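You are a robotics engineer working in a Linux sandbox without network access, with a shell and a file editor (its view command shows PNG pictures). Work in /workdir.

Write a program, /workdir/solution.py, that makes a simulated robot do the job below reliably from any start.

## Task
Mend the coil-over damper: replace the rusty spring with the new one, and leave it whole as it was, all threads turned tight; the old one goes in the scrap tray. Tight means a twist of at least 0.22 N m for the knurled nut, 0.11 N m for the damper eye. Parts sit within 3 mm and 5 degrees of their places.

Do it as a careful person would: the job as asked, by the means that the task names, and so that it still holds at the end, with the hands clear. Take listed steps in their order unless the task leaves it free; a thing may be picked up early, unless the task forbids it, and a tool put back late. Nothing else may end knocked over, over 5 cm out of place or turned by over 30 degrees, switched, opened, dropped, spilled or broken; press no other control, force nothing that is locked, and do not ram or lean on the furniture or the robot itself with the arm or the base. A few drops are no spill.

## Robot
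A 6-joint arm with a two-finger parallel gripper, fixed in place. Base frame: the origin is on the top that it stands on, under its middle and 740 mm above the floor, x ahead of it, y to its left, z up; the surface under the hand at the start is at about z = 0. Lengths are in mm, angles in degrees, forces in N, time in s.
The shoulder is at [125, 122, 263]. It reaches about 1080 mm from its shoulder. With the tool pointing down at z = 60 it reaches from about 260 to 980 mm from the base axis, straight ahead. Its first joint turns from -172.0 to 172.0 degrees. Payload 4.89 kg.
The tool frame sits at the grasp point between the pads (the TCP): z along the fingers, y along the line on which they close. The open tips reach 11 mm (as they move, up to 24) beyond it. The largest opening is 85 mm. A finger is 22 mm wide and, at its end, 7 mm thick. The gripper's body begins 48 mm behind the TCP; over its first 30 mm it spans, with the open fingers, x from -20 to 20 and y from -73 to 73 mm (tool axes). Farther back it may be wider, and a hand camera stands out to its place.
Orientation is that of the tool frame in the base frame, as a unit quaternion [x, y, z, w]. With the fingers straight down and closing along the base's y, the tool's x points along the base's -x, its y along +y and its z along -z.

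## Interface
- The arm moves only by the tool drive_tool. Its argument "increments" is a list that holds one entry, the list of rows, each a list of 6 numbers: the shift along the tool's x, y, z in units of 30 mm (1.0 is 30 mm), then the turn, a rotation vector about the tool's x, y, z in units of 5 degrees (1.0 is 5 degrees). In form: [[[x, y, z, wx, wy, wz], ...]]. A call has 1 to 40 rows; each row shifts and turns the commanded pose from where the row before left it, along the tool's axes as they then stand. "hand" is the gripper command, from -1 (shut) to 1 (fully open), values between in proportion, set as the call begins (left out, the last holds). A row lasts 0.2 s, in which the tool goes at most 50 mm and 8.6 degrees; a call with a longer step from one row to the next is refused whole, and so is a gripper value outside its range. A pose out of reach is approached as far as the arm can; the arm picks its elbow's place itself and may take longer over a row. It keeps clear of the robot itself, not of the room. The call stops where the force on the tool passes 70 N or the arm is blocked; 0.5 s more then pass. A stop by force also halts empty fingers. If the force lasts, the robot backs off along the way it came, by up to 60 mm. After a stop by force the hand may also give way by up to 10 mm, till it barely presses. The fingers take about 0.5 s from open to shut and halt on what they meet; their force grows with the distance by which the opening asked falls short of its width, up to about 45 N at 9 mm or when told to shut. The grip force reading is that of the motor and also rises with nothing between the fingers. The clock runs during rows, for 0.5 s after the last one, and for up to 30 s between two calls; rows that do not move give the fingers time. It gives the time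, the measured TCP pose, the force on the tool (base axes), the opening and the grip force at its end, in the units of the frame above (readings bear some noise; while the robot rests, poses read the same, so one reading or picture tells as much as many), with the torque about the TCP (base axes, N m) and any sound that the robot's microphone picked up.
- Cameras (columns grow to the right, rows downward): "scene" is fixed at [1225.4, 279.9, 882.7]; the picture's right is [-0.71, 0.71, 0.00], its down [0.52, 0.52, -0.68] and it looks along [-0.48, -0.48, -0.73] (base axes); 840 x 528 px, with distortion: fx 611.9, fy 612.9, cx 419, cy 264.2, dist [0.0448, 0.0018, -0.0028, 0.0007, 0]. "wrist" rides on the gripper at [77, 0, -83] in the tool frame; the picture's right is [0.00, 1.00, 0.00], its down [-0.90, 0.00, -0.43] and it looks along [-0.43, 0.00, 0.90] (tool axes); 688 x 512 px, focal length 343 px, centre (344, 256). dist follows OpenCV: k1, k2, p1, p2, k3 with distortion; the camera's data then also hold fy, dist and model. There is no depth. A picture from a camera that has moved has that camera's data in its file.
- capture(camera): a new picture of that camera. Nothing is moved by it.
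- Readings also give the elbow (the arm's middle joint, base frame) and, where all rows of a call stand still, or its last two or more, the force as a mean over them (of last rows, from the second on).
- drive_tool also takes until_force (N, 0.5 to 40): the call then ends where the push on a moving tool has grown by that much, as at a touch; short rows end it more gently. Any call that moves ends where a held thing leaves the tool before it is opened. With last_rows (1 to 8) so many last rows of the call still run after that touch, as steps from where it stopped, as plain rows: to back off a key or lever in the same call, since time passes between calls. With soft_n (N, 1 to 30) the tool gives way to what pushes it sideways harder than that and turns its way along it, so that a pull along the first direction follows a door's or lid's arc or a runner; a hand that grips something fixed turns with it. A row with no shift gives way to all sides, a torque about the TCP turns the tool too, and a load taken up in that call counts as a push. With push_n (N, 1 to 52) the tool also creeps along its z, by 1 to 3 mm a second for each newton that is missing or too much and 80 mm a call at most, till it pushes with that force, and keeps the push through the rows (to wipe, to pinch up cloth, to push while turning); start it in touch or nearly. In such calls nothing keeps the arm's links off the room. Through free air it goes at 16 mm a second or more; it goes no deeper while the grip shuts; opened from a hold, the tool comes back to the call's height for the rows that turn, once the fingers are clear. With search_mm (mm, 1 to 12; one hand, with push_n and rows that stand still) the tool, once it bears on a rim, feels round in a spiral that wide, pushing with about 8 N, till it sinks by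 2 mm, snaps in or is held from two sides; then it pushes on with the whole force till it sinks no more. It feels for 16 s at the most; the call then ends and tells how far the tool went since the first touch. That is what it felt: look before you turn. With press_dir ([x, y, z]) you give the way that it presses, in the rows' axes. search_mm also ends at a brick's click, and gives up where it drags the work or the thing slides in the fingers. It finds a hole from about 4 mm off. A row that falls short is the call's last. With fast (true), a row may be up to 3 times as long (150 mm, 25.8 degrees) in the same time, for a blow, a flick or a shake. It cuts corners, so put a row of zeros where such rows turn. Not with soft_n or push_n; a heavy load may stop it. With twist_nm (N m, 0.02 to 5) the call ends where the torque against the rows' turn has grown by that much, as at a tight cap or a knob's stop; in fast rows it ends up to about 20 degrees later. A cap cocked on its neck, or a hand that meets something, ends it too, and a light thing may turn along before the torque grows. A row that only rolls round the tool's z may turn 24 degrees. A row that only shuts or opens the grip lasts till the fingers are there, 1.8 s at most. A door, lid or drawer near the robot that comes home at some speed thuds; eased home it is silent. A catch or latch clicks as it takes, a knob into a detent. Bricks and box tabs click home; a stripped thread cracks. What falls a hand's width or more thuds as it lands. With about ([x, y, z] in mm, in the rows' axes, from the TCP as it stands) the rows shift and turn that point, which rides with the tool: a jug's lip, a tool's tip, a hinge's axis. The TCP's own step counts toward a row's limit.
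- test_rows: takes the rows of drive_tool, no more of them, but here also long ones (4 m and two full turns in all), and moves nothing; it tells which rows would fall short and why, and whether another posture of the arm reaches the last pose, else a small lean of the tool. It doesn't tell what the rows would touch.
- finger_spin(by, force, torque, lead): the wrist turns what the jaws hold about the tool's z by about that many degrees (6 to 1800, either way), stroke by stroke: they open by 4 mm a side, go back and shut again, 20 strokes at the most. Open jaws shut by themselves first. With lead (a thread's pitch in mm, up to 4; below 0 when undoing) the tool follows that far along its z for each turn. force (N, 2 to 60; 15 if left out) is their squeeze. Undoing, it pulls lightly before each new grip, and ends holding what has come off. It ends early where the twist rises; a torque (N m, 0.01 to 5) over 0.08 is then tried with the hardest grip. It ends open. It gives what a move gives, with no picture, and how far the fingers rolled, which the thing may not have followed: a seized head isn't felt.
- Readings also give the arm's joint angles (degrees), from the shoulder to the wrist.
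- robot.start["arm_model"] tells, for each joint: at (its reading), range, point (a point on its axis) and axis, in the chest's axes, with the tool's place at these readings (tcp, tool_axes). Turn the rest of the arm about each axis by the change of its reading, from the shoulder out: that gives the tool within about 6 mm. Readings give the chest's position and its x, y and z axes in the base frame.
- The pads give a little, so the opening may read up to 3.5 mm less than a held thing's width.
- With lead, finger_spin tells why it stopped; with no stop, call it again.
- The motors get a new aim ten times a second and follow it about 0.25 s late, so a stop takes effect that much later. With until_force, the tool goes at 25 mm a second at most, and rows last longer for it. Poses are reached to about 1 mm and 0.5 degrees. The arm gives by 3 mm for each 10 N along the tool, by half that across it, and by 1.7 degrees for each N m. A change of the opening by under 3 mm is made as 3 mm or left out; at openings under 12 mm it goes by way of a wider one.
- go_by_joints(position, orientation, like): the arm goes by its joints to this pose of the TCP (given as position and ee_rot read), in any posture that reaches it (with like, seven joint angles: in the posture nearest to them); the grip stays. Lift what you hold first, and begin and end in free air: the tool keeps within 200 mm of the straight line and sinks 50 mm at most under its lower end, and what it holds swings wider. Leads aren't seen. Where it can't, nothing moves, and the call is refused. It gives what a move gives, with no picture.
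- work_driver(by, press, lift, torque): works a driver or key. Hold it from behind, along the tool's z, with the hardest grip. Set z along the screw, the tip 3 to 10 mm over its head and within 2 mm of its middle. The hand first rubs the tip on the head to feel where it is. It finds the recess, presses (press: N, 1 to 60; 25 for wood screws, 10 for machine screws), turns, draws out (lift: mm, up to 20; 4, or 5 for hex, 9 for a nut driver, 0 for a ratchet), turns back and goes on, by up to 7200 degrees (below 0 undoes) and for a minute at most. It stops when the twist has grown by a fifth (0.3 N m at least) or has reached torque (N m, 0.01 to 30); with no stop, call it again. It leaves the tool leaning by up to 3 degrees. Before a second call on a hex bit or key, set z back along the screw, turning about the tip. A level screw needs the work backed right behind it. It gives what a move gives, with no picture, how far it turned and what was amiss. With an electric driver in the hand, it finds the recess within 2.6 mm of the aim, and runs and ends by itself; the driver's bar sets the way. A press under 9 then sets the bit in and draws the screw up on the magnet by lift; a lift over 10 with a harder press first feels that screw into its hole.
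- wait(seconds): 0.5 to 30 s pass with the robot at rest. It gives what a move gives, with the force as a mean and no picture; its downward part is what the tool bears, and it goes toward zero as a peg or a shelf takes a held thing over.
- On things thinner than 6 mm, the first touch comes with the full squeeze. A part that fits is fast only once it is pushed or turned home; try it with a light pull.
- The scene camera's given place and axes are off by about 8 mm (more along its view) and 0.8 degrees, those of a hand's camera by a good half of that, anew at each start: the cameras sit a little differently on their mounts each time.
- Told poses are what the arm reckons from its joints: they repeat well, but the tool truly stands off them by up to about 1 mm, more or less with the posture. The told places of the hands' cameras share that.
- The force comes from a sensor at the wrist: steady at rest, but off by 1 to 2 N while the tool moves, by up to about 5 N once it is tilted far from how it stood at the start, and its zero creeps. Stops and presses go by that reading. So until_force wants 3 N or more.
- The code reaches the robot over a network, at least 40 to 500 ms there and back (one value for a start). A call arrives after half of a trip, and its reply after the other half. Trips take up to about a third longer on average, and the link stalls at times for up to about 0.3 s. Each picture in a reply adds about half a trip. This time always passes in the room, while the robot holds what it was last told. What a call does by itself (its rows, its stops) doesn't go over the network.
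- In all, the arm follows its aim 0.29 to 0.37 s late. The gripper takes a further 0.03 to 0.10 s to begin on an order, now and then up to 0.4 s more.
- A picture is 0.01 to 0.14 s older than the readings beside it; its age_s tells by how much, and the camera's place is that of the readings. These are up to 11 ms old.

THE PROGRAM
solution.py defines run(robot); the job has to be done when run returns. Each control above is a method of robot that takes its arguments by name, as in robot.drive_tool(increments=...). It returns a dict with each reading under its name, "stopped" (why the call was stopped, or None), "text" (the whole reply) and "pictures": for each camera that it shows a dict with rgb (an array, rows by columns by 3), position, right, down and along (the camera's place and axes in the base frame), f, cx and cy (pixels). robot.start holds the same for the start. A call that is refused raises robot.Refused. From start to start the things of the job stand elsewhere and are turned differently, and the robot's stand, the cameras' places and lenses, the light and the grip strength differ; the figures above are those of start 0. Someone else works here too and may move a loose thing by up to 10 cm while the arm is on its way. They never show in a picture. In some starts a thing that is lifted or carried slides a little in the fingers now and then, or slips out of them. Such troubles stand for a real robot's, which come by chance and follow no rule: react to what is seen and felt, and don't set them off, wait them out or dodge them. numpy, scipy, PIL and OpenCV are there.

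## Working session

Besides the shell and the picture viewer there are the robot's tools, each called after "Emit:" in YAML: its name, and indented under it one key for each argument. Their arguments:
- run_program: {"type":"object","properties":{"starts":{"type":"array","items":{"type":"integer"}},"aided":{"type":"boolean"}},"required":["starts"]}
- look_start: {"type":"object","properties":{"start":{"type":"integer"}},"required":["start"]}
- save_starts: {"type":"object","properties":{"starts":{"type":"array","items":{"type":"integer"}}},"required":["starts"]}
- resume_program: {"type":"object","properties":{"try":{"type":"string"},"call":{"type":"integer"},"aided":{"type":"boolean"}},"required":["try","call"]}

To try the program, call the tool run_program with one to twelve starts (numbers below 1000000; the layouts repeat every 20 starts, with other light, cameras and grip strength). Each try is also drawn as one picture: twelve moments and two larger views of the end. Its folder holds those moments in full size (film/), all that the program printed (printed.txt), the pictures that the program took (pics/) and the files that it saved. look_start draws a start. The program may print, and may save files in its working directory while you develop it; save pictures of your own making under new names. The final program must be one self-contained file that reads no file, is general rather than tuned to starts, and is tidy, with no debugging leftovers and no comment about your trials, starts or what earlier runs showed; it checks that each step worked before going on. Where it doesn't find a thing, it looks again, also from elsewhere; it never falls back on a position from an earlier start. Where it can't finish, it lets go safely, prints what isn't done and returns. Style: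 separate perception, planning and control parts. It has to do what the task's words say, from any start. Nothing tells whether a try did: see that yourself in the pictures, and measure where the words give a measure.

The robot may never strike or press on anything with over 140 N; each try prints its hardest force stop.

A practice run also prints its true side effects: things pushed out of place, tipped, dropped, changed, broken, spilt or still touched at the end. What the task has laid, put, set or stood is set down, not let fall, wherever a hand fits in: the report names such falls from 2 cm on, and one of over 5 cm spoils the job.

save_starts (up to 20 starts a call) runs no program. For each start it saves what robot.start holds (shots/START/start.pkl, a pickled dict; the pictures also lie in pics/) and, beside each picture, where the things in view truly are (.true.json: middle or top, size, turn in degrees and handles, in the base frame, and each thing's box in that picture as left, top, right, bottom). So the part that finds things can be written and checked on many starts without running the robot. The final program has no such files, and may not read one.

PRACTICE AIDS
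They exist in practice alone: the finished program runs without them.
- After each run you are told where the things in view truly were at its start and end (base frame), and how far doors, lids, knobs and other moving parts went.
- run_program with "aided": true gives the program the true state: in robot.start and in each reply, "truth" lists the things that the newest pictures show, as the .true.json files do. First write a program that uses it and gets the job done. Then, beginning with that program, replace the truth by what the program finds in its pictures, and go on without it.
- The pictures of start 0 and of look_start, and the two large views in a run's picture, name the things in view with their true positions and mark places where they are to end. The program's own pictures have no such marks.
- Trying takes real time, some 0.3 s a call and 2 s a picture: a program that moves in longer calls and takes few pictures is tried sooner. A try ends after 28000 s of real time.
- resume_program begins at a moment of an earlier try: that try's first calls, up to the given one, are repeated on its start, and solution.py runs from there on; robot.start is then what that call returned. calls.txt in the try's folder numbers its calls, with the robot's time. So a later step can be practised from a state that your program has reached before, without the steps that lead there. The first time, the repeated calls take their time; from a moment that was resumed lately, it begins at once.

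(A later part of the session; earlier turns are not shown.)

View /workdir/runs/022_start7/film.png

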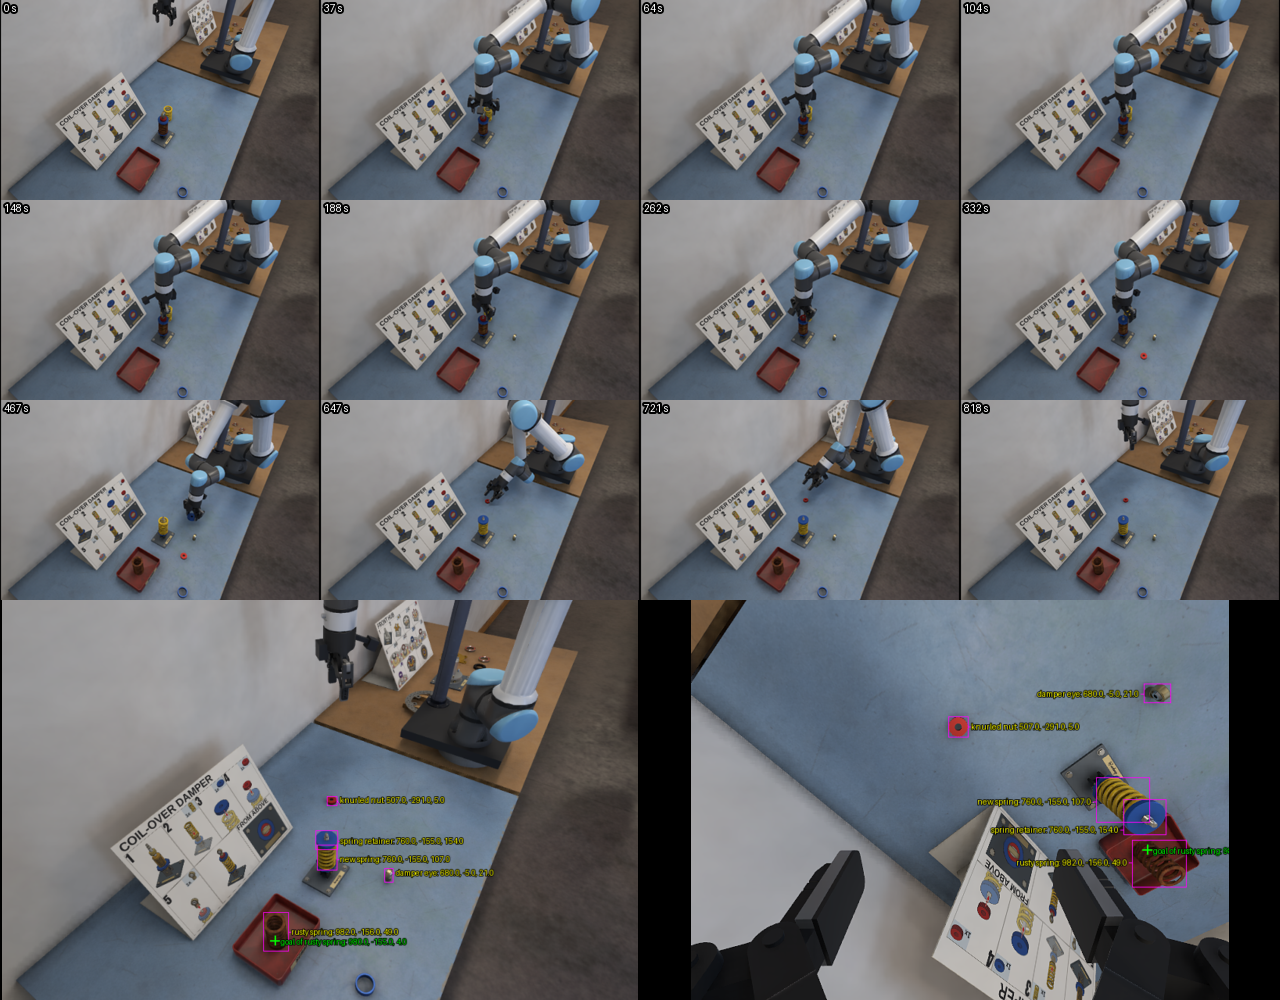

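```bash
cd /workdir && wc -l dev/main.py && sed -n 1,420p dev/main.py
```

```text
1555 dev/main.py
"""Mend a coil-over damper: swap its rusty spring for the new one and put the old one in the scrap tray.

The eye, the nut and the retainer come off and are parked on the bench; the springs are swapped; the
three parts go back on and the threads are turned tight. Things are found by fitting their outlines to
the pictures. Poses are 4 x 4 matrices in the base frame; lengths are in mm, angles in degrees.
"""
import itertools
import math
from dataclasses import dataclass
from functools import cached_property, lru_cache

import cv2
import numpy as np
from numpy.linalg import inv, norm
from scipy.spatial import ConvexHull
from scipy.spatial.transform import Rotation


class Setback(Exception):
    """A step did not go as it should."""


class Stuck(Setback):
    """A part lies where the hand cannot get at it."""


# ======================================================================================================
# Geometry
# ======================================================================================================

def frame(point=(0, 0, 0), turn=(0, 0, 0)):
    """The pose with this origin, turned by this rotation vector."""
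    pose = np.eye(4)
    pose[:3, :3] = cv2.Rodrigues(np.radians(np.array(turn, float)))[0]
    pose[:3, 3] = point
    return pose


def spin(angle):
    return frame(turn=(0, 0, angle))


def pitch(angle):
    return frame(turn=(0, angle, 0))


def rise(height):
    return frame((0, 0, height))


def nudge(pose, pivot, shift, turn):
    """The pose shifted, and turned about a point."""
    return frame(np.add(pivot, shift), turn) @ frame(np.negative(pivot)) @ pose


def turn_of(pose):
    return Rotation.from_matrix(pose[:3, :3]).as_rotvec(degrees=True)


def apply(pose, points):
    return np.asarray(points) @ pose[:3, :3].T + pose[:3, 3]


def heading(vector):
    return math.degrees(math.atan2(vector[1], vector[0]))


def tilt(pose):
    return math.degrees(math.acos(np.clip(pose[2, 2], -1, 1)))


def wrap(angle, period=360):
    return (angle + period / 2) % period - period / 2


def circle(count):
    angles = np.arange(count) * 2 * np.pi / count
    return np.stack([np.cos(angles), np.sin(angles)], 1)


def box(x, y, z):
    return np.array(list(itertools.product(x, y, z)), float)


def drum(radius, low, high, bevel=0.0, sides=40):
    rings = {(radius, low + bevel), (radius, high - bevel), (radius - bevel, low), (radius - bevel, high)}
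    return np.array([[*(r * way), z] for r, z in sorted(rings) for way in circle(sides)])


def posture(point, yaw, lean=(0, 0)):
    """A tool pose: fingers down, turned by yaw, then swung toward the level direction lean by its length."""
    return frame(point, (lean[1], -lean[0], 0)) @ spin(yaw) @ pitch(180)


def angles(tool):
    """Yaw and lean of a tool pose; the yaw is counted on from the middle of the wrist's range."""
    lean = tool[:2, 2] / max(norm(tool[:2, 2]), 1e-9) * (180 - tilt(tool))
    level = frame(turn=(-lean[1], lean[0], 0)) @ tool
    middle = easy_yaw(apply(tool, (0, 0, -240)))
    return middle + wrap(heading(level[:, 1]) - 90 - middle), lean


def easy_yaw(point):
    """The yaw at which the last joint is about in the middle of its range, with the wrist over this point."""
    return heading(point) - 11


def glide(start, end, step=25):
    """Tool poses from start (left out) to end, each within one row of the one before."""
    (yaw, lean), (end_yaw, end_lean) = angles(start), angles(end)
    shift, turn, swing = end[:3, 3] - start[:3, 3], end_yaw - yaw, end_lean - lean
    count = max(1, math.ceil(norm(shift) / step), math.ceil((abs(turn) + norm(swing)) / 8))
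    return [posture(start[:3, 3] + part * shift, yaw + part * turn, lean + part * swing)
            for part in np.arange(1, count + 1) / count]


class Solid:
    """A body made of convex pieces, each given by its corners."""

    def __init__(self, *pieces, colour=None):
        self.colour = colour
        self.pieces = pieces
        self.corners = np.vstack(pieces)
        self.middle = (self.corners.min(0) + self.corners.max(0)) / 2
        self.radius = norm(self.corners - self.middle, axis=1).max()
        self.planes = [np.unique(ConvexHull(piece).equations.round(4), axis=0) for piece in pieces]

    @cached_property
    def skin(self):
        """Points spread over the surface."""
        mix = np.array([(a, b, 16 - a - b) for a in range(17) for b in range(17 - a)]) / 16
        points = np.vstack([self.corners] + [(mix @ piece[ConvexHull(piece).simplices]).reshape(-1, 3)
                                             for piece in self.pieces])
        return points[np.unique(np.round(points / 9), axis=0, return_index=True)[1]]

    def heights(self, pose):
        z = apply(pose, self.corners)[:, 2]
        return z.min(), z.max()

    def distance(self, pose, points):
        """How far at least points lie outside the body; negative inside."""
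        local = apply(inv(pose), points)
        gaps = norm(local - self.middle, axis=1) - self.radius
        near = gaps < 100
        gaps[near] = np.min([(local[near] @ p[:, :3].T + p[:, 3]).max(1) for p in self.planes], 0)
        return gaps

    def hides(self, pose, eye, points):
        """Which of the lines from the eye to the points pass through the body."""
        eye, points = apply(inv(pose), eye), apply(inv(pose), points)
        hidden = np.zeros(len(points), bool)
        for planes in self.planes:
            speed = (points - eye) @ planes[:, :3].T + 1e-9
            when = -(planes[:, :3] @ eye + planes[:, 3]) / speed
            hidden |= np.where(speed < 0, when, 0).max(1) < np.where(speed > 0, when, 1).min(1).clip(max=1)
        return hidden


# ======================================================================================================
# Shapes and sizes of the things and of the hand. A thing's frame has its origin at its foot, z up.
# ======================================================================================================

UPRIGHT = [spin(yaw) for yaw in range(0, 360, 15)]


@dataclass(frozen=True)
class Thread:
    pitch: float
    turns: float
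    torque: float       # to tighten with, N m
    slack: float = 0    # by this angle it is tight before its last turn is full


@dataclass(frozen=True, eq=False)
class Part:
    name: str
    solid: Solid
    seat: float         # height of its foot on the damper
    widths: tuple       # across its y and its x
    stations: tuple     # heights at which it can be gripped; the first is the usual one
    bites: tuple        # how far the fingertips reach past a station: from above and from the side
    likeness: float     # the share of its outline that has to fit for it to count as seen
    symmetric: bool = False     # its two ends look alike
    thread: Thread = None

    @property
    def round(self):
        return self.widths[0] == self.widths[1]

    @property
    def entry(self):
        """The height of its foot where, put on the damper, it meets its thread or else its seat."""
        return self.seat + (self.thread.pitch * self.thread.turns if self.thread else 0)

    @property
    def flip(self):
        """The change of pose that turns it upside down in its place."""
        return nudge(np.eye(4), self.solid.middle, 0, (180, 0, 0))

    def grasp(self, turn=0, swing=0, station=None):
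        """A tool pose in the part's frame, and the width between the pads."""
        width = self.widths[round(turn / 90) % 2]
        return (rise(station or self.stations[0]) @ spin(turn) @ pitch(180 + swing)
                @ rise(self.bites[abs(swing) > 40] - tip_reach(width))), width

    def resting(self, turn):
        pose = turn @ frame(-self.solid.middle)
        return rise(-self.solid.heights(pose)[0]) @ pose

    @cached_property
    def rests(self):
        """The ways it can lie on the bench: upright, on its side and upside down."""
        upright = [spin(yaw) for yaw in range(0, 1 if self.round else 180, 15)]
        lying = [self.resting(spin(yaw) @ pitch(90) @ spin(90)) for yaw in range(0, 360, 15)]
        return [upright, lying] + [[self.flip]] * (self.round and not self.symmetric)

    @cached_property
    def lying(self):
        return [rest @ spin(side) for rest in self.rests[1] for side in (0, 180)]


EYE_RING = apply(frame((0, 0, 28.2), (90, 0, 0)), drum(14.4, -5.9, 5.9, 1))
EYE = Part('damper eye', Solid(drum(9, 0, 16, 0.8), EYE_RING, colour='brass'),
           seat=173, widths=(16, 29), stations=(28,), bites=(10, 10), likeness=0.35, thread=Thread(1.25, 4, 0.18, 5))
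NUT = Part('knurled nut', Solid(drum(16.5, 0, 10), colour='red'), symmetric=True,
           seat=162, widths=(33, 33), stations=(5, 16), bites=(3.2, 9), likeness=0.55, thread=Thread(1.5, 6, 0.38))
RETAINER = Part('spring retainer', Solid(drum(27, 6, 16, 0.7), drum(17, 0, 6), colour='blue'),
                seat=146, widths=(53, 53), stations=(11, 17), bites=(5, 5), likeness=0.6)
OLD_SPRING, NEW_SPRING = (Part(name, Solid(drum(24.8, 0, 90, 0.7), colour=colour), symmetric=True,
                               seat=62, widths=(50, 50), stations=(75, 50), bites=(11, 19), likeness=0.4)
                          for name, colour in (('rusty spring', 'rust'), ('new spring', 'yellow')))

SPACER = Solid(drum(22, 0, 15), colour='blue')
ROD_TOP, FOOT_TOP = 182, 12
DAMPER = Solid(box((-50, 50), (-40, 40), (0, FOOT_TOP)), drum(18, 0, 50, sides=12), drum(31, 50, 61, sides=12),
               drum(16, 61, 143, sides=12), drum(6, 143, ROD_TOP, sides=12))
TRAY_FLOOR, TRAY_RIM = 4, 40
TRAY_OUTLINE = Solid(np.vstack([drum(10, 2, 39, sides=16) + corner for corner in box((-75, 75), (-60, 60), [0])]),
                     colour='red')
TRAY = Solid(*(box((79 * way, 85 * way), (-70, 70), (0, 40)) for way in (1, -1)),
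             *(box((-85, 85), (64 * way, 70 * way), (0, 40)) for way in (1, -1)))
LEAFLET_FACE = apply(frame(turn=(28, 0, 0)), box((-212, 212), (-1, 0), (0, 303)))
LEAFLET_OUTLINE = Solid(LEAFLET_FACE, colour='not bench')
LEAFLET = Solid(np.vstack([LEAFLET_FACE, box((-212, 212), [-215], [0])]))


def tip_reach(gap):
    """How far the fingertips, which swing on links, reach past the TCP at this opening."""
    return 57 * math.sqrt(1 - (0.63 - (85 - gap) / 114) ** 2) - 33


@lru_cache(None)
def fingers(gap):
    tip, side = tip_reach(gap), gap / 2
    pad = np.vstack([box((-11, 11), (side, side + 8), (tip - 38, tip)),
                     box((-8, 8), [side + 14], (tip - 45, tip - 18))])
    link = np.vstack([box((-14, 14), (side + 4, side + 32), (tip - 52, tip - 39)),
                      box((-20, 20), (10, side / 2 + 52), [-62])])
    return Solid(*(piece * (1, way, 1) for piece in (pad, link) for way in (1, -1)))


HAND = Solid(box((-20, 20), (-73, 73), (-78, -48)), drum(42, -170, -78, sides=16),
             np.vstack([box((58, 100), (-23, 23), (-112, -73)), box([30], (-15, 15), (-135, -105))]))
CAMERA = (77, 0, -83)
LINK_RADIUS = 48
SAG = 25    # room to leave under a load, which may slide in the fingers


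# ======================================================================================================
# Perception
# ======================================================================================================

# Hue, least and greatest saturation of each colour, once a picture is balanced on the bench top.
COLOURS = {'red': (-3, 0.35, 9), 'rust': (-42, 0.25, 1.1), 'yellow': (-82, 0.4, 9), 'brass': (-68, -0.06, 0.62),
           'blue': (135, 0.42, 9), 'bench': (135, 0.1, 0.42), 'white': (135, -0.25, 0.1)}
BENCH_TINT = (-0.15, 0.15)


def ramp(value, width):
    return np.clip(0.5 + value / width, 0, 1)


def sample(image, pixels):
    """Image values at places given as rows x columns x 2."""
    pixels = np.clip(pixels, -1e4, 1e4).astype(np.float32)
    return cv2.remap(image, pixels, None, cv2.INTER_LINEAR, borderMode=cv2.BORDER_REPLICATE)


class View:
    """A picture with its camera. Screens are (solid, pose) of bodies right in front of the camera."""

    def __init__(self, picture, screens=(), mount=np.eye(4)):
        self.told = np.eye(4)
        self.told[:3] = np.transpose([picture[key] for key in ('right', 'down', 'along', 'position')])
        self.pose = self.told @ mount
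        self.screens = list(screens)
        self.focal = np.array([picture['f'], picture.get('fy', picture['f'])])
        self.centre = np.array([picture['cx'], picture['cy']])
        self.lens = picture.get('dist', np.zeros(5))
        self.rgb = cv2.GaussianBlur(picture['rgb'].astype(np.float32), (0, 0), 0.7)
        light = np.log(self.rgb + 8)
        self.tint = light[..., [0, 2]] - light[..., 1:2]
        bench = (np.abs(self.tint[..., 1] - self.tint[..., 0] - 0.38) < 0.23) & (self.rgb[..., 1] > 55)
        if bench.mean() > 0.02:
            self.tint += BENCH_TINT - np.median(self.tint[bench], 0)
        self.brightness = light[..., 1] - np.median(light[..., 1][bench] if bench.any() else light)
        self.shares = {}
        self.open = np.pad(np.ones(np.array(bench.shape) - 4, np.float32), 2)
        for solid, pose in self.screens:
            for piece in solid.pieces:
                cv2.fillConvexPoly(self.open, cv2.convexHull(self.project(apply(pose, piece)).astype(np.int32)), 0)

    def share(self, colour):
        """How well each pixel has this colour, from 0 to 1."""
        if colour == 'not bench':
            return 1 - self.share('bench')
        if colour not in self.shares:
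            hue, least, most = COLOURS[colour]
            along, across = np.moveaxis(self.tint @ spin(hue)[:2, :2].astype(np.float32), -1, 0)
            share = (ramp(along - least, 0.1 + 0.3 * abs(least)) * ramp(most - along, 0.1)
                     * ramp(0.12 + 0.2 * np.abs(along) - np.abs(across), 0.1))
            if colour in ('white', 'bench', 'brass'):
                share *= ramp(self.brightness + (0.1 if colour == 'white' else 0.9), 0.3)
            self.shares[colour] = share.astype(np.float32)
        return self.shares[colour]

    def project(self, points, camera=None):
        local = apply(inv(self.pose if camera is None else camera), points)
        flat = local[..., :2] / np.maximum(local[..., 2:], 1)
        k1, k2, p1, p2, _ = self.lens
        if k1:
            x, y = flat[..., 0], flat[..., 1]
            r2 = np.minimum(x * x + y * y, 2)
            flat = flat * (1 + k1 * r2 + k2 * r2 * r2)[..., None] + np.stack(
                [2 * p1 * x * y + p2 * (r2 + 2 * x * x), 2 * p2 * x * y + p1 * (r2 + 2 * y * y)], -1)
        return flat * self.focal + self.centre

    def shows(self, points, screens=()):
        """Which points lie in the picture with nothing known in front of them."""
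        seen = (np.abs(self.project(points) - self.centre) < self.centre - 4).all(-1)
        for solid, pose in [*self.screens, *screens]:
            seen[seen] = ~solid.hides(pose, self.pose[:3, 3], points[seen])
        return seen

    def amid_bench(self, points):
        """Which points the picture shows with mostly bare bench round them."""
        around = cv2.blur(self.share('bench'), (81, 81))
        u, v = self.project(points).clip(0, np.array(around.shape[::-1]) - 1).astype(int).T
        return self.shows(points) & (around[v, u] > 0.6)


def contrast(view, solid, poses, screens):
    """For many poses at once: how much more of its colour lies just inside a body's outline than just
    outside it, summed over the part of the outline that is in view, and how large that part is."""
    ways = circle(24).astype(np.float32)
    corners = solid.corners[::1 + 2 * (len(solid.corners) // 72)]
    middles = poses[:, :3, :3] @ solid.middle + poses[:, :3, 3]
    centres = view.project(middles).astype(np.float32)
    pixels = view.project(corners @ poses[:, :3, :3].swapaxes(1, 2) + poses[:, None, :3, 3]).astype(np.float32)
    support = ((pixels - centres[:, None]) @ ways.T).max(1)
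    radii = (support[:, None] / (ways @ ways.T).clip(1e-3)).min(2)
    rings = [centres[:, None] + (size * radii + extra)[..., None] * ways
             for size, extra in ((0.75, 0), (0.9, 0), (1.08, 1), (1.25, 2))]
    deep, inside, outside, far = (sample(view.share(solid.colour), ring) for ring in rings)
    seen = sample(view.open, rings[1]) * sample(view.open, rings[2])
    rays = middles - view.pose[:3, 3]
    fronts = middles - solid.radius * rays / norm(rays, axis=1, keepdims=True)
    for screen, pose in screens:
        seen[screen.hides(pose, view.pose[:3, 3], fronts)] = 0
    return ((deep + inside - outside - far) / 2 * seen).mean(1), seen.mean(1)


def hunt(views, group, poses, screens=(), least=0.25, doubt=0.25):
    """Of many poses for a group of (solid, pose in the group), the one that suits the pictures best, or None.
    The greater the doubt, the more it counts against a pose that little of it is in view."""
    solid, offset = group[0]
    middles = poses[:, :3, :3] @ apply(offset, solid.middle) + poses[:, :3, 3]
    likely = np.zeros(len(poses), bool)
    for view in views:
        size = int(1.5 * solid.radius * view.focal[0] / np.median(norm(middles - view.pose[:3, 3], axis=1))) + 1
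        blurred = cv2.blur(view.share(solid.colour) * view.open, (size, size))
        u, v = view.project(middles).clip(0, np.array(blurred.shape[::-1]) - 1).astype(int).T
        likely |= blurred[v, u] > 0.12
    poses, best = poses[likely], None
    for batch in (poses[first:first + 4000] for first in range(0, len(poses), 4000)):
        total, seen = np.sum([contrast(view, solid, batch @ offset, screens)
                              for view in views for solid, offset in group], 0) / len(group)
        scores = total / (seen + doubt * len(views))
        if scores.max() > least:
            best, least = batch[scores.argmax()], scores.max()
    return best


def grid(centre, radius, step):
    """The points of a round grid on the bench."""
    line = np.arange(-radius, radius + 1.0, step)
    points = np.stack(np.meshgrid(line, line, [0]), -1).reshape(-1, 3)
    return points[norm(points, axis=1) <= radius] + (*centre[:2], 0)


def scatter(points, rests):
    """Each of these resting poses at each of the points."""
    poses = np.repeat(np.array(rests)[None], len(points), 0)
    poses[..., :3, 3] += points[:, None]
    return poses.reshape(-1, 4, 4)


def outline(view, solid, pose, screens):
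    """Visible points of a body's outline: in its own frame, in the picture, and their outward normals."""
    points, normals, eye = [], [], view.pose[:3, 3]
    for piece in solid.pieces:
        pixels = view.project(apply(pose, piece))
        ring = cv2.convexHull(pixels.astype(np.float32), returnPoints=False)[:, 0]
        lengths = norm(pixels[np.roll(ring, -1)] - pixels[ring], axis=1)
        ends = np.cumsum(lengths)
        steps = np.linspace(0, ends[-1], int(np.clip(ends[-1] / 3, 16, 160)), endpoint=False)
        side = np.searchsorted(ends, steps, 'right')
        first, second = ring[side], np.roll(ring, -1)[side]
        back = ((ends[side] - steps) / lengths[side])[:, None]
        found = piece[first] * back + piece[second] * (1 - back)
```

```bash
cd /workdir && sed -n 420,1000p dev/main.py
```

```text
        found = piece[first] * back + piece[second] * (1 - back)
        normal = (pixels[second] - pixels[first])[:, ::-1] * (1, -1) / lengths[side, None]
        rays = apply(pose, found) + 0.8 * normal @ view.pose[:3, :2].T - eye
        keep = view.shows(eye + 0.985 * rays, screens) & ~solid.hides(pose, eye, eye + 2 * rays)
        points.append(found[keep])
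        normals.append(normal[keep])
    points = np.vstack(points)
    return points, view.project(apply(pose, points)), np.vstack(normals)


def find_edges(view, colour, pixels, normals, reach):
    """Where the colour ends along each normal, within reach (pixels), and how clear that edge is (0 to 1)."""
    offsets = np.arange(-reach - 3, reach + 3.1, 0.5)
    lines = pixels[:, None] + offsets[:, None] * normals[:, None]
    total, rgb = np.cumsum(sample(view.share(colour), lines), 1), sample(view.rgb, lines)
    drop = ((total[:, 4:-8] - total[:, :-12]) - (total[:, 11:-1] - total[:, 7:-5])).clip(0) / 4
    step = norm(rgb[:, 7:-5] - rgb[:, 5:-7], axis=-1)
    best = (drop * np.sqrt(step)).argmax(1)
    weights = (step * (np.abs(np.arange(step.shape[1]) - best[:, None]) <= 2)) ** 3 + 1e-9
    shifts = weights @ offsets[6:-6] / weights.sum(1)
    return pixels + shifts[:, None] * normals, drop[np.arange(len(best)), best]


def refine(views, model, spread, screens=(), reaches=(10, 6, 3, 2)):
    """Fit outlines to pictures. model(x) gives a list of (solid, pose) and the camera's mount (None keeps it);
    x starts at 0 and is expected within spread. Returns x and the share of outline that lies on clear edges."""
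    spread = np.array(spread, float)
    x = np.zeros(len(spread))

    def misses(x):
        bodies, mount = model(x)
        return np.concatenate([
            ((view.project(apply(bodies[index][1], points), None if mount is None else view.told @ mount) - edges)
             * normals).sum(1) for view, index, points, normals, edges, _ in matches])

    for reach in reaches:
        bodies, mount = model(x)
        matches = []
        for view, (index, (solid, pose)) in itertools.product(views, enumerate(bodies)):
            if mount is not None:
                view.pose = view.told @ mount
            points, pixels, normals = outline(view, solid, pose, [*screens, *bodies[:index], *bodies[index + 1:]])
            if len(points) > 5:
                matches.append((view, index, points, normals, *find_edges(view, solid.colour, pixels, normals, reach)))
        if not matches:
            return x, 0.0
        clear = np.concatenate([match[-1] for match in matches])
        for _ in range(3):
            miss = misses(x)
            slopes = np.array([(misses(x + 1e-3 * step) - miss) / 1e-3 for step in np.diag(spread)])
            weighted = slopes * 0.25 * clear ** 2 / (1 + (miss / (0.25 * reach)) ** 2)
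            x = x - spread * np.linalg.solve(weighted @ slopes.T + np.eye(len(x)), weighted @ miss + x / spread)
    return x, float(np.mean((np.abs(misses(x)) < 1.5) & (clear > 0.25)))


def settle(views, solid, guess, screens=(), spread=(5, 5, 0, 0, 0, 10), reaches=(14, 10, 6, 3, 2)):
    """A body's fitted pose and how well it fits; spread is the freedom in shift and turn along the base's axes."""
    def moved(x):
        return nudge(guess, apply(guess, solid.middle), x[:3], x[3:])

    x, quality = refine(views, lambda x: ([(solid, moved(x))], None), np.add(spread, 1e-3), screens, reaches)
    return moved(x), quality


def find_damper(views):
    """Roughly where the assembled damper stands, or None."""
    group = [(part.solid, rise(part.seat)) for part in (RETAINER, NUT, OLD_SPRING)]
    return hunt(views, group, scatter(grid((0, 0), 1050, 5), [np.eye(4)]), least=0.18)


def calibrate(views, damper):
    """From views all round the damper: its pose (x along the eye), the hand camera's true mount, and the fit."""
    def fit(yaw, reaches):
        def model(x):
            pose = frame(damper[:3, 3] + (x[0], x[1], 0), (0, 0, yaw + x[2]))
            return [(part.solid, pose @ rise(part.seat)) for part in (RETAINER, EYE)], frame(x[3:6], x[6:])

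        x, quality = refine(views, model, (5, 5, 20, 4, 4, 6, 0.5, 0.5, 0.5), reaches=reaches)
        bodies, mount = model(x)
        return bodies[0][1] @ rise(-RETAINER.seat), mount, quality

    best = max((fit(yaw, (30, 20, 12, 8, 5, 3, 2, 2)) for yaw in range(0, 180, 30)), key=lambda result: result[2])
    for view in views:
        view.pose = view.told @ best[1]
    return best


def fit_leaflet(views, guess, screens):
    return settle(views, LEAFLET_OUTLINE, guess, screens, (20, 20, 0, 0, 0, 5), (25, 25, 16, 10, 6, 3))


def find_leaflet(overview, views, near, screens):
    group = [(Solid(LEAFLET_FACE, colour='white'), np.eye(4)), (LEAFLET_OUTLINE, np.eye(4))]
    poses = scatter(grid(near, 520, 20), [spin(yaw) for yaw in range(0, 360, 8)])
    guess = hunt([overview, *views], group, poses, least=0.12, doubt=1)
    if guess is not None:
        pose, quality = fit_leaflet(views, guess, screens)
        if quality > 0.3:
            return pose


def fit_tray(views, guess, screens):
    return settle(views, TRAY_OUTLINE, guess, screens, (10, 10, 0, 0, 0, 8), (25, 16, 10, 6, 3))


def find_tray(views, near, radius, screens, least=0.3):
    guess = hunt(views, [(TRAY_OUTLINE, np.eye(4))], scatter(grid(near, radius, 12), UPRIGHT[:12]))
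    if guess is not None:
        pose, quality = fit_tray(views, guess, screens)
        if quality > least:
            return pose


def find_body(views, solid, choices, screens):
    """The best fit to a body among several sets of poses: (pose, quality), or (None, 0)."""
    guesses = [hunt(views, [(solid, np.eye(4))], poses, screens) for poses in choices if len(poses)]
    fits = [settle(views, solid, guess, screens) for guess in guesses if guess is not None]
    return max(fits, key=lambda fit: fit[1], default=(None, 0))


def loosen(views, solid, fit, screens, freedom):
    """A fit freed in height and tilt, as of a thing that leans on another, if that is clearly better."""
    free = settle(views, solid, fit[0], screens, (5, 5, freedom / 2, *[freedom] * 3), (20, 14, 10, 6, 4, 3, 2))
    return free if free[1] > fit[1] + 0.15 else fit


def measure_hold(view, part, tool, hold):
    """The pose of a held part in the tool frame. It may have slid and swung between the pads, and if it has
    slid far, to the very fingertips, it may hang askew as well."""
    def slid(start, x):
        return nudge(start, (0, 0, 12), x[:3], (x[4], x[3], 0))

    def fit(start, askew):
        x, quality = refine([view], lambda x: ([(part.solid, tool @ slid(start, x))], None), (4, 0.3, 4, 3, askew),
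                            reaches=(24, 14, 8, 5, 3, 2))
        return slid(start, x), quality

    near, quality = fit(hold, 0.05)
    if quality > 0.33:
        return near
    slides = itertools.product(range(-16, 17, 4), [0], range(-8, 29, 4), range(-24, 25, 6), (-6, 0, 6))
    guess = hunt([view], [(part.solid, np.eye(4))], np.array([tool @ slid(hold, x) for x in slides]))
    far, far_quality = (hold, 0) if guess is None else fit(inv(tool) @ guess, 4)
    return far if far_quality > max(0.3, quality + 0.15) else hold


def bare_bench(views, centre, screens):
    """Points of a grid on the bench, and how far the bare top reaches round each."""
    line = np.arange(-450, 451, 10)
    points = box(line, line, [0]) + (*centre[:2], 0)
    seen = np.array([view.shows(points, screens) for view in views])
    shares = np.array([sample(view.share('bench'), view.project(points)[None])[0] for view in views])
    bare = ((shares * seen).sum(0) > 0.5 * seen.sum(0)).reshape(len(line), -1).astype(np.uint8)
    bare = cv2.morphologyEx(bare, cv2.MORPH_CLOSE, np.ones((2, 2), np.uint8))
    return points, 10 * cv2.distanceTransform(np.pad(bare, 1), cv2.DIST_L2, 5)[1:-1, 1:-1].ravel()


# ======================================================================================================
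# Planning
# ======================================================================================================

ANY_SWING = range(-135, 136, 15)    # angles between the tool and the axis of a gripped part


class World:
    """What is known of the bench. Things are kept as name or Part: (solid, pose)."""

    def __init__(self):
        self.things = {}
        self.bench = None

    def put(self, part, pose):
        self.things[part] = part.solid, pose

    def pose(self, key):
        return self.things[key][1] if key in self.things else None

    def bodies(self, *left_out):
        return [body for key, body in self.things.items() if key not in left_out]

    def room(self, points, *left_out):
        """How far each point is from the nearest thing."""
        return np.min([solid.distance(pose, points) for solid, pose in self.bodies(*left_out)], 0)

    def bare(self, point):
        """How far the bare bench reaches round a point."""
        points, bare = self.bench
        return bare[norm(points[:, :2] - point[:2], axis=1).argmin()]

    def places(self, part, centre, radius, step):
        """Sets of poses that a part may have come to round a point, upright ones first, and on the rod."""
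        points = grid(centre, radius, step)
        for key, size, height in (('tray', (85, 70), TRAY_FLOOR), ('damper', (50, 40), FOOT_TOP)):
            points[(np.abs(apply(inv(self.pose(key)), points)[:, :2]) < size).all(1), 2] = height
        points = points[(self.room(points + (0, 0, 8), part) > 3) & (norm(points, axis=1) > 300)]
        on_rod = [self.pose('damper') @ rise(height) @ rest
                  for height in np.arange(part.seat, ROD_TOP + 1, 2) for rest in part.rests[0]]
        return [scatter(points, rests) for rests in part.rests] + [np.array(on_rod)]

    def on_rod(self, pose):
        return norm(pose[:2, 3] - self.pose('damper')[:2, 3]) < 10 and pose[2, 3] > 40 and tilt(pose) < 25

    def mounted(self, part):
        return part in self.things and self.on_rod(self.pose(part))

    def damper_keys(self):
        return ['damper'] + [key for key in self.things if self.mounted(key)]

    def in_tray(self, part, pose):
        middle = apply(inv(self.pose('tray')) @ pose, part.solid.middle)
        return (np.abs(middle[:2]) < (65, 50)).all() and part.solid.heights(pose)[0] < 15

    def tray_goals(self, part):
        """Poses for a part in the tray, upright ones and those near its middle first."""
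        tray = self.pose('tray')
        return [tray @ frame(spot) @ rest for rests in (UPRIGHT, part.lying)
                for spot in box((0, -25, 25), [0], [TRAY_FLOOR]) for rest in rests]

    def bench_goals(self, part, rests, reach, near=None):
        """Poses for a part on the bare bench, with this much room round them, near a pose or else the damper."""
        near = self.pose('damper') if near is None else near
        points, bare = self.bench
        room = self.room(points + (0, 0, 10), part)
        cost = (norm(points[:, :2] - near[:2, 3], axis=1) + 0.5 * np.abs(norm(points, axis=1) - 650)
                + 5 * (reach - np.minimum(room, bare + 25)).clip(0) + 1e6 * (np.minimum(room, bare) < 50))
        spots = []
        while len(spots) < 4 and cost.min() < 1e6:
            spots.append(points[cost.argmin()])
            cost[norm(points - spots[-1], axis=1) < 70] = 1e6
        if not spots:
            raise Setback('there is no free place on the bench')
        return [frame(spot) @ rest for spot in spots for rest in rests]

    def block(self, point):
        points, bare = self.bench
        bare[norm(points[:, :2] - point[:2], axis=1) < 80] = 0


class Kinematics:
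    """The arm's build, to tell whether tool poses are in reach and where the links then are."""

    def __init__(self, start):
        model = start['arm_model']
        points, across = np.array(model['point']), np.array(model['axis'][1])
        self.shoulder = points[0] + start['chest position']
        self.upper_arm, self.forearm = (norm(np.cross(points[b] - points[a], across)) for a, b in ((1, 3), (3, 4)))
        self.side, self.wrist_side = (points[5] - points[0]) @ across, (points[5] - points[4]) @ across
        along = np.array(model['tool_axes'][2])
        self.length = (model['tcp'] - points[5]) @ along
        self.neck = norm(model['tcp'] - self.length * along - points[5])

    def wrists(self, tools):
        """For many tool poses: the three corners of the wrist, and whether the arm gets there."""
        along = tools[:, :3, 2]
        centre = tools[:, :3, 3] - self.length * along
        x, y, _ = (centre - self.shoulder).T
        swing = np.arctan2(y, x) - np.arcsin(np.minimum(1, self.side / np.hypot(x, y)))
        across = np.stack([-np.sin(swing), np.cos(swing), 0 * swing], 1)
        neck = np.cross(across, along)
        neck /= norm(neck, axis=1, keepdims=True)
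        corner = centre + self.neck * neck
        span = norm(corner - self.side * across - self.shoulder, axis=1)
        rolled = (neck * tools[:, :3, 0]).sum(1) < math.cos(math.radians(169))
        reached = (span < self.upper_arm + self.forearm - 12) & (np.hypot(x, y) > 270) & ~rolled
        return corner - self.wrist_side * across, corner, centre, reached

    def links(self, tool):
        """Points along the forearm and wrist with the tool at this pose, or None if it is out of reach."""
        *corners, reached = (values[0] for values in self.wrists(tool[None]))
        if not reached:
            return None
        line = corners[0] - self.shoulder
        span = norm(line)
        ahead = min((span ** 2 + self.upper_arm ** 2 - self.forearm ** 2) / (2 * span), self.upper_arm)
        up = np.cross(line, np.cross((0, 0, 1), line))
        elbow = self.shoulder + ahead * line / span + math.sqrt(self.upper_arm ** 2 - ahead ** 2) * up / norm(up)
        chain = np.array([elbow, *corners, apply(tool, (0, 0, -150))])
        return np.linspace(chain[:-1], chain[1:], 8).reshape(-1, 3)


@dataclass
class Plan:
    tool: np.ndarray    # where the tool grips
    gap: float          # its opening on the way there
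    width: float        # its opening on the part
    hold: np.ndarray    # the part's pose in the tool frame


class Planner:
    """Chooses grasps and ways that keep the hand, its load and the arm clear of the known things."""

    def __init__(self, world, kinematics):
        self.world, self.kinematics = world, kinematics
        self.balked = []

    def clearance(self, tool, gap, load=None, left_out=()):
        """Least distance to the known things, and least height over the bench; both negative out of reach."""
        links = self.kinematics.links(tool)
        if links is None:
            return -1, -1
        points = [apply(tool, HAND.skin), apply(tool, fingers(round(gap)).skin)]
        if load:
            points += [apply(rise(-sag) @ tool @ load[1], load[0].solid.skin) for sag in (0, SAG)]
        points = np.vstack([*points, links])
        thickness = np.r_[np.zeros(len(points) - len(links)), np.full(len(links), LINK_RADIUS + 0.0)]
        gaps = [(solid.distance(pose, points) - thickness).min() for solid, pose in self.world.bodies(*left_out)]
        return min(gaps, default=999), (points[:, 2] - 1.2 * thickness).min()

    def ladder(self, tool):
        """Tool poses from this one upward, drawn in toward the base where the arm's reach ends."""
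        rungs, inward = [tool], -tool[:2, 3] / norm(tool[:2, 3])
        while len(rungs) < 2 or rungs[-1][2, 3] < 415:
            tries = np.array([frame((*(way * inward), 25)) @ rungs[-1] for way in range(0, 41, 5)])
            reached = self.kinematics.wrists(tries)[-1]
            if not reached.any():
                break
            rungs.append(tries[reached.argmax()])
        return rungs

    def route(self, start, goal, gap, load):
        """Tool poses that lead up, across and down to the goal, no higher than need be, or None."""
        def clear(tool):
            room, height = self.clearance(tool, gap, load)
            return room > 10 and height > 20

        def climbs(end):
            rungs = self.ladder(end)
            free = [clear(rung) for rung in rungs] + [False]
            first = int(np.argmax(free))
            return [rungs[:last + 1] for last in range(first, free.index(False, first))]

        pairs = itertools.product(climbs(start), climbs(goal))
        for up, down in sorted(pairs, key=lambda pair: len(pair[0]) + len(pair[1])):
            across = glide(up[-1], down[-1], 20)
            if all(clear(across[index]) for index in np.argsort(np.arange(len(across)) * 0.618 % 1)):
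                return up[1:] + glide(up[-1], down[-1]) + down[-2::-1]
        return None

    def vantages(self, point):
        """Tool poses from which the hand camera has a clear sight of a point, near and upright ones first."""
        leans = [(size, heading(point) + side) for size in (25, 45) for side in (0, 40, -40)]
        options = itertools.product((110, 170, 240, 320), [(0, 0), *leans], (0, 90), (0, 70, -70, 140, -140))
        for height, (size, way), short, turn in sorted(options, key=lambda option: option[0] + 4 * option[1][0]):
            tool = posture(point, easy_yaw(point) + turn, size * spin(way)[:2, 0]) @ frame((short, 0, -height))
            camera = apply(tool, CAMERA)
            aside = point + 0.1 * (camera - point) + box((-12, 12), (-12, 12), [0])
            if (short < 0.5 * height and min(self.clearance(tool, 85)) > 20
                    and not any(solid.hides(pose, camera, aside).any() for solid, pose in self.world.bodies())):
                yield tool

    def vantage_pair(self, point):
        """Two vantages with lines of sight well apart, or as many as there are."""
        def sight(tool):
            return apply(tool, CAMERA) - point

        def merit(tool):
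            return norm(np.cross(sight(tool), sight(tools[0]))) / norm(sight(tool)) ** 2

        tools = list(itertools.islice(self.vantages(point), 10))
        return [max(tools[1:], key=merit), tools[0]] if len(tools) > 1 else tools

    def strain(self, part, pose, tool, gap):
        """How awkward it is to have the tool at a part in this pose; infinite where it can't be."""
        left_out = [part] + (self.world.damper_keys() if self.world.on_rod(pose) else [])
        room, height = self.clearance(tool, gap, left_out=left_out)
        above = min(self.clearance(rise(lift) @ tool, gap, left_out=left_out)[0] for lift in (25, 55, 85))
        if min(room, above) < 3 or height < 1.2:
            return math.inf
        return 2 * max(0, 22 - room) + 40 * sum(norm(other[:3, 3] - tool[:3, 3]) < 15
                                                and abs(other[:3, 1] @ tool[:3, 1]) > 0.9 for other in self.balked)

    def grasps(self, part, pose, swings):
        """Ways to grip a part with the closing line about level: (tool, width, the part's pose, cost)."""
        ends = [pose] + [pose @ part.flip] * (part.symmetric and not part.thread)
        floor = part.solid.heights(pose)[0]
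        for end, turn, swing, station in itertools.product(ends, range(0, 360, 15 if part.round else 90),
                                                           swings, part.stations):
            grasp, width = part.grasp(turn, swing, station)
            tool = end @ grasp
            usual = station == part.stations[0]
            if tilt(tool) > 119 and abs(tool[2, 1]) < 0.25 and (usual or abs(swing) > 40):
                tool = rise(max(0, floor + 1.8 - fingers(width).heights(tool)[0])) @ tool
                yield tool, width, end @ spin(turn - 90) if part.round else end, 15 * (not usual)

    def effort(self, tools):
        """For many tool poses: how far they are from hanging straight down; infinite where they can't be had."""
        wrists = tools[:, :2, 3] - 240 * tools[:, :2, 2]
        yaws = np.degrees(np.arctan2(-tools[:, 0, 1], tools[:, 1, 1]) - np.arctan2(wrists[:, 1], wrists[:, 0]))
        leans = np.degrees(np.arccos(np.clip(-tools[:, 2, 2], -1, 1)))
        barred = (leans > 66) | (np.abs(tools[:, 2, 1]) > 0.3) | ~self.kinematics.wrists(tools)[-1]
        return np.where(barred, np.inf, 0.08 * np.abs(wrap(yaws + 11)) + leans + leans ** 2 / 200)

    def destination(self, part, hold, width, goals, spare=0):
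        """The easiest of these poses for a held part (earlier ones are preferred) and its cost, or None.
        It will do if the part can be brought to within the spare height over it."""
        tools = rise(spare) @ np.array(goals) @ inv(hold)
        low_camera = (70 - tools[:, 2] @ (*CAMERA, 1)).clip(0)
        costs = self.effort(tools) + low_camera + np.linspace(0, 10, len(goals))
        best, least = None, math.inf
        for index in np.argsort(costs)[:40]:
            if costs[index] >= least:
                break
            cost = costs[index] + self.strain(part, goals[index], tools[index], min(85, width + 16))
            if cost < least:
                best, least = goals[index], cost
        return best, least

    def transfer(self, part, goals, swings, current):
        """The easiest Plan that takes a part from where it is to one of the goals, or None.

        With no swing allowed, as for threads, the tool stays on the part's axis and grips across its y."""
        options = []
        for tool, width, pose, cost in self.grasps(part, self.world.pose(part), swings):
            if any(swings) or width == part.widths[0]:
                cost += self.effort(tool[None])[0] + 0.04 * norm(turn_of(tool @ inv(current)))
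                options.append((cost + self.effort(np.array(goals) @ inv(pose) @ tool).min(), cost, tool, width, pose))
        best, least = None, math.inf
        for bound, cost, tool, width, pose in sorted(options, key=lambda option: option[0]):
            if bound >= least:
                break
            strain, gap = min((self.strain(part, pose, tool, gap) + narrow, gap)
                              for gap, narrow in ((min(85, width + 26), 0), (width + 11, 25)))
            if bound + strain < least:
                total = cost + strain + self.destination(part, inv(tool) @ pose, width, goals)[1]
                if total < least:
                    best, least = Plan(tool, gap, width, inv(tool) @ pose), total
        return best

    def can_stand_up(self, part, pose):
        """Whether a part that lies in this pose can be gripped in such a way that it can be stood up."""
        return any(self.effort(tool[None])[0] + self.strain(part, pose, tool, min(85, width + 26)) < math.inf
                   for tool, width, _, _ in self.grasps(part, pose, (-45, 45)))

    def drag(self, part):
        """A tool pose with the shut fingertips on a part, and a shift that draws it into the open; or None."""
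        def room(shift):
            return self.world.room(skin + shift, part).min()

        def cost(shift):
            end = middle + shift
            return 0.7 * max(800, norm(end[:2])) - min(60, room(shift)) - min(80, self.world.bare(end))

        pose = self.world.pose(part)
        skin, middle = apply(pose, part.solid.skin), apply(pose, part.solid.middle)
        shifts = [shift for shift in np.pad(50 * circle(16), ((0, 0), (0, 1)))
                  if min(room(share * shift) for share in (0.2, 0.5, 1)) > min(room(0), 3) - 1]
        top = (*middle[:2], skin[:, 2].max())
        tools = np.array([posture(top, yaw, lean) @ rise(-tip_reach(0)) for yaw in range(0, 360, 30)
                          for lean in np.vstack([(0, 0), *(size * circle(8) for size in (15, 30, 45, 60))])])
        tools = [tool for tool in tools[np.argsort(self.effort(tools))] if self.strain(part, pose, tool, 0) < math.inf]
        for shift, tool in itertools.product(sorted(shifts, key=cost)[:5], tools):
            if all(self.strain(part, pose, frame(share * shift) @ tool, 0) < math.inf for share in (0.3, 0.6, 1)):
                return tool, shift
        return None


# ======================================================================================================
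# Control
# ======================================================================================================

class Arm:
    """Drives the robot by poses. It keeps track of the commanded pose, since the rows are steps from that."""

    STILL = [0.0] * 6
    WRIST_RANGE = 162
    GIVE = 0.3  # mm for each newton along the tool

    def __init__(self, robot):
        self.robot, self.state = robot, robot.start
        self.aim, self.readings = self.pose, 1
        self.width = None       # opening on what is held
        self.idle_twist = 0.0   # what the torque sensor reads with nothing touched

    @property
    def pose(self):
        return frame(self.state['position'], Rotation.from_quat(self.state['ee_rot']).as_rotvec(degrees=True))

    @property
    def gap(self):
        return float(np.clip(self.state['finger_gap'], 0, 85))

    @property
    def lift_force(self):
        return self.state.get('mean force', self.state['wrist_force'])[2]

    @property
    def twist(self):
        return self.state['ft_torque'][2] - self.idle_twist

    def tare(self):
        """With nothing touched: follow the creeping zero of the torque sensor."""
        self.idle_twist += self.twist / 4

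    def yaw_limits(self):
        middle = angles(self.pose)[0] + self.state['joint angles'][-1]
        return middle - self.WRIST_RANGE, middle + self.WRIST_RANGE

    def send(self, rows, **options):
        """Run rows; False if they were cut short."""
        for first in range(0, len(rows), 40):
            batch = np.round(rows[first:first + 40], 5)
            self.state = self.robot.drive_tool(increments=[batch.tolist()], **options)
            done = not self.state['stopped'] and 'out of reach' not in self.state['text']
            if done and 'push_n' not in options:
                for row in batch:
                    self.aim = self.aim @ frame(row[:3] * 30, row[3:] * 5)
            else:
                self.aim, self.readings = self.pose, 1
            if self.width and self.gap < self.width - 6:
                self.width = None
                raise Setback('the part slipped out of the fingers')
            if not done:
                return False
        return True

    def follow(self, poses, still=0, **options):
        steps = [inv(before) @ after for before, after in zip([self.aim, *poses], poses)]
        rows = [[*(step[:3, 3] / 30), *(turn_of(step) / 5)] for step in steps]
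        return self.send(rows + [self.STILL] * still, **options)

    def fly(self, poses, **options):
        """Follow poses through free air, where the measured pose also tells about the commanded one."""
        if not self.follow(poses, still=1, **options):
            raise Setback('the arm was stopped on its way')
        self.readings += 1
        gain, error = max(0.15, 1 / self.readings), inv(self.aim) @ self.pose
        self.aim = self.aim @ frame(gain * error[:3, 3], gain * turn_of(error))

    def feel(self, goal, step=3, force=4):
        """Go slowly toward a pose; True if something was touched on the way."""
        return not self.follow(glide(self.aim, goal, step), still=1, until_force=force)

    def lift(self, height, step=10, still=0):
        return self.follow(glide(self.aim, rise(height) @ self.aim, step), still)

    def bear(self, force):
        """Sink or rise in small steps, by 4 mm at most, till the tool bears down with about this force."""
        way = 1 if self.lift_force > force else -1
        for _ in range(8):
            self.lift(0.5 * way, still=3)
            if way * (force - self.lift_force) > 0:
                break
        self.aim = rise(self.pose[2, 3] - self.GIVE * force - self.aim[2, 3]) @ self.aim

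    def roll(self, angle, step=23, still=0, **options):
        """Turn about the tool's own axis, anticlockwise as seen from above."""
        count = max(1, math.ceil(abs(angle) / step))
        return self.send([[0, 0, 0, 0, 0, -angle / count / 5]] * count + [self.STILL] * still, **options)

    def search(self, radius, force):
        self.send([self.STILL] * 5, push_n=force, search_mm=radius,
                  press_dir=(-self.aim[2, :3]).round(3).tolist())

    def open(self, gap):
        self.width = None
        self.send([self.STILL] * 3, hand=min(1.0, gap / 42.5 - 1))

    def grip(self, width):
        self.send([self.STILL] * 4, hand=-1.0)
        if abs(self.gap - width) > 4:
            raise Setback('the fingers did not close on the part')
        self.width = self.gap

    def wait(self, seconds):
        self.state = self.robot.wait(seconds=seconds)


class Mechanic:
    """The job itself: looks, has the planner choose, moves the arm and checks what came of it."""

    def __init__(self, robot):
        self.robot, self.arm, self.world = robot, Arm(robot), World()
        self.planner = Planner(self.world, Kinematics(robot.start))
        self.mount = np.eye(4)
        self.load = None        # (part, its pose in the tool frame)
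        self.last_seen = {}     # where parts were that have to be looked for

    # ---- moving and looking

    def travel(self, goal):
        path = self.planner.route(self.arm.aim, goal, self.arm.gap, self.load)
```

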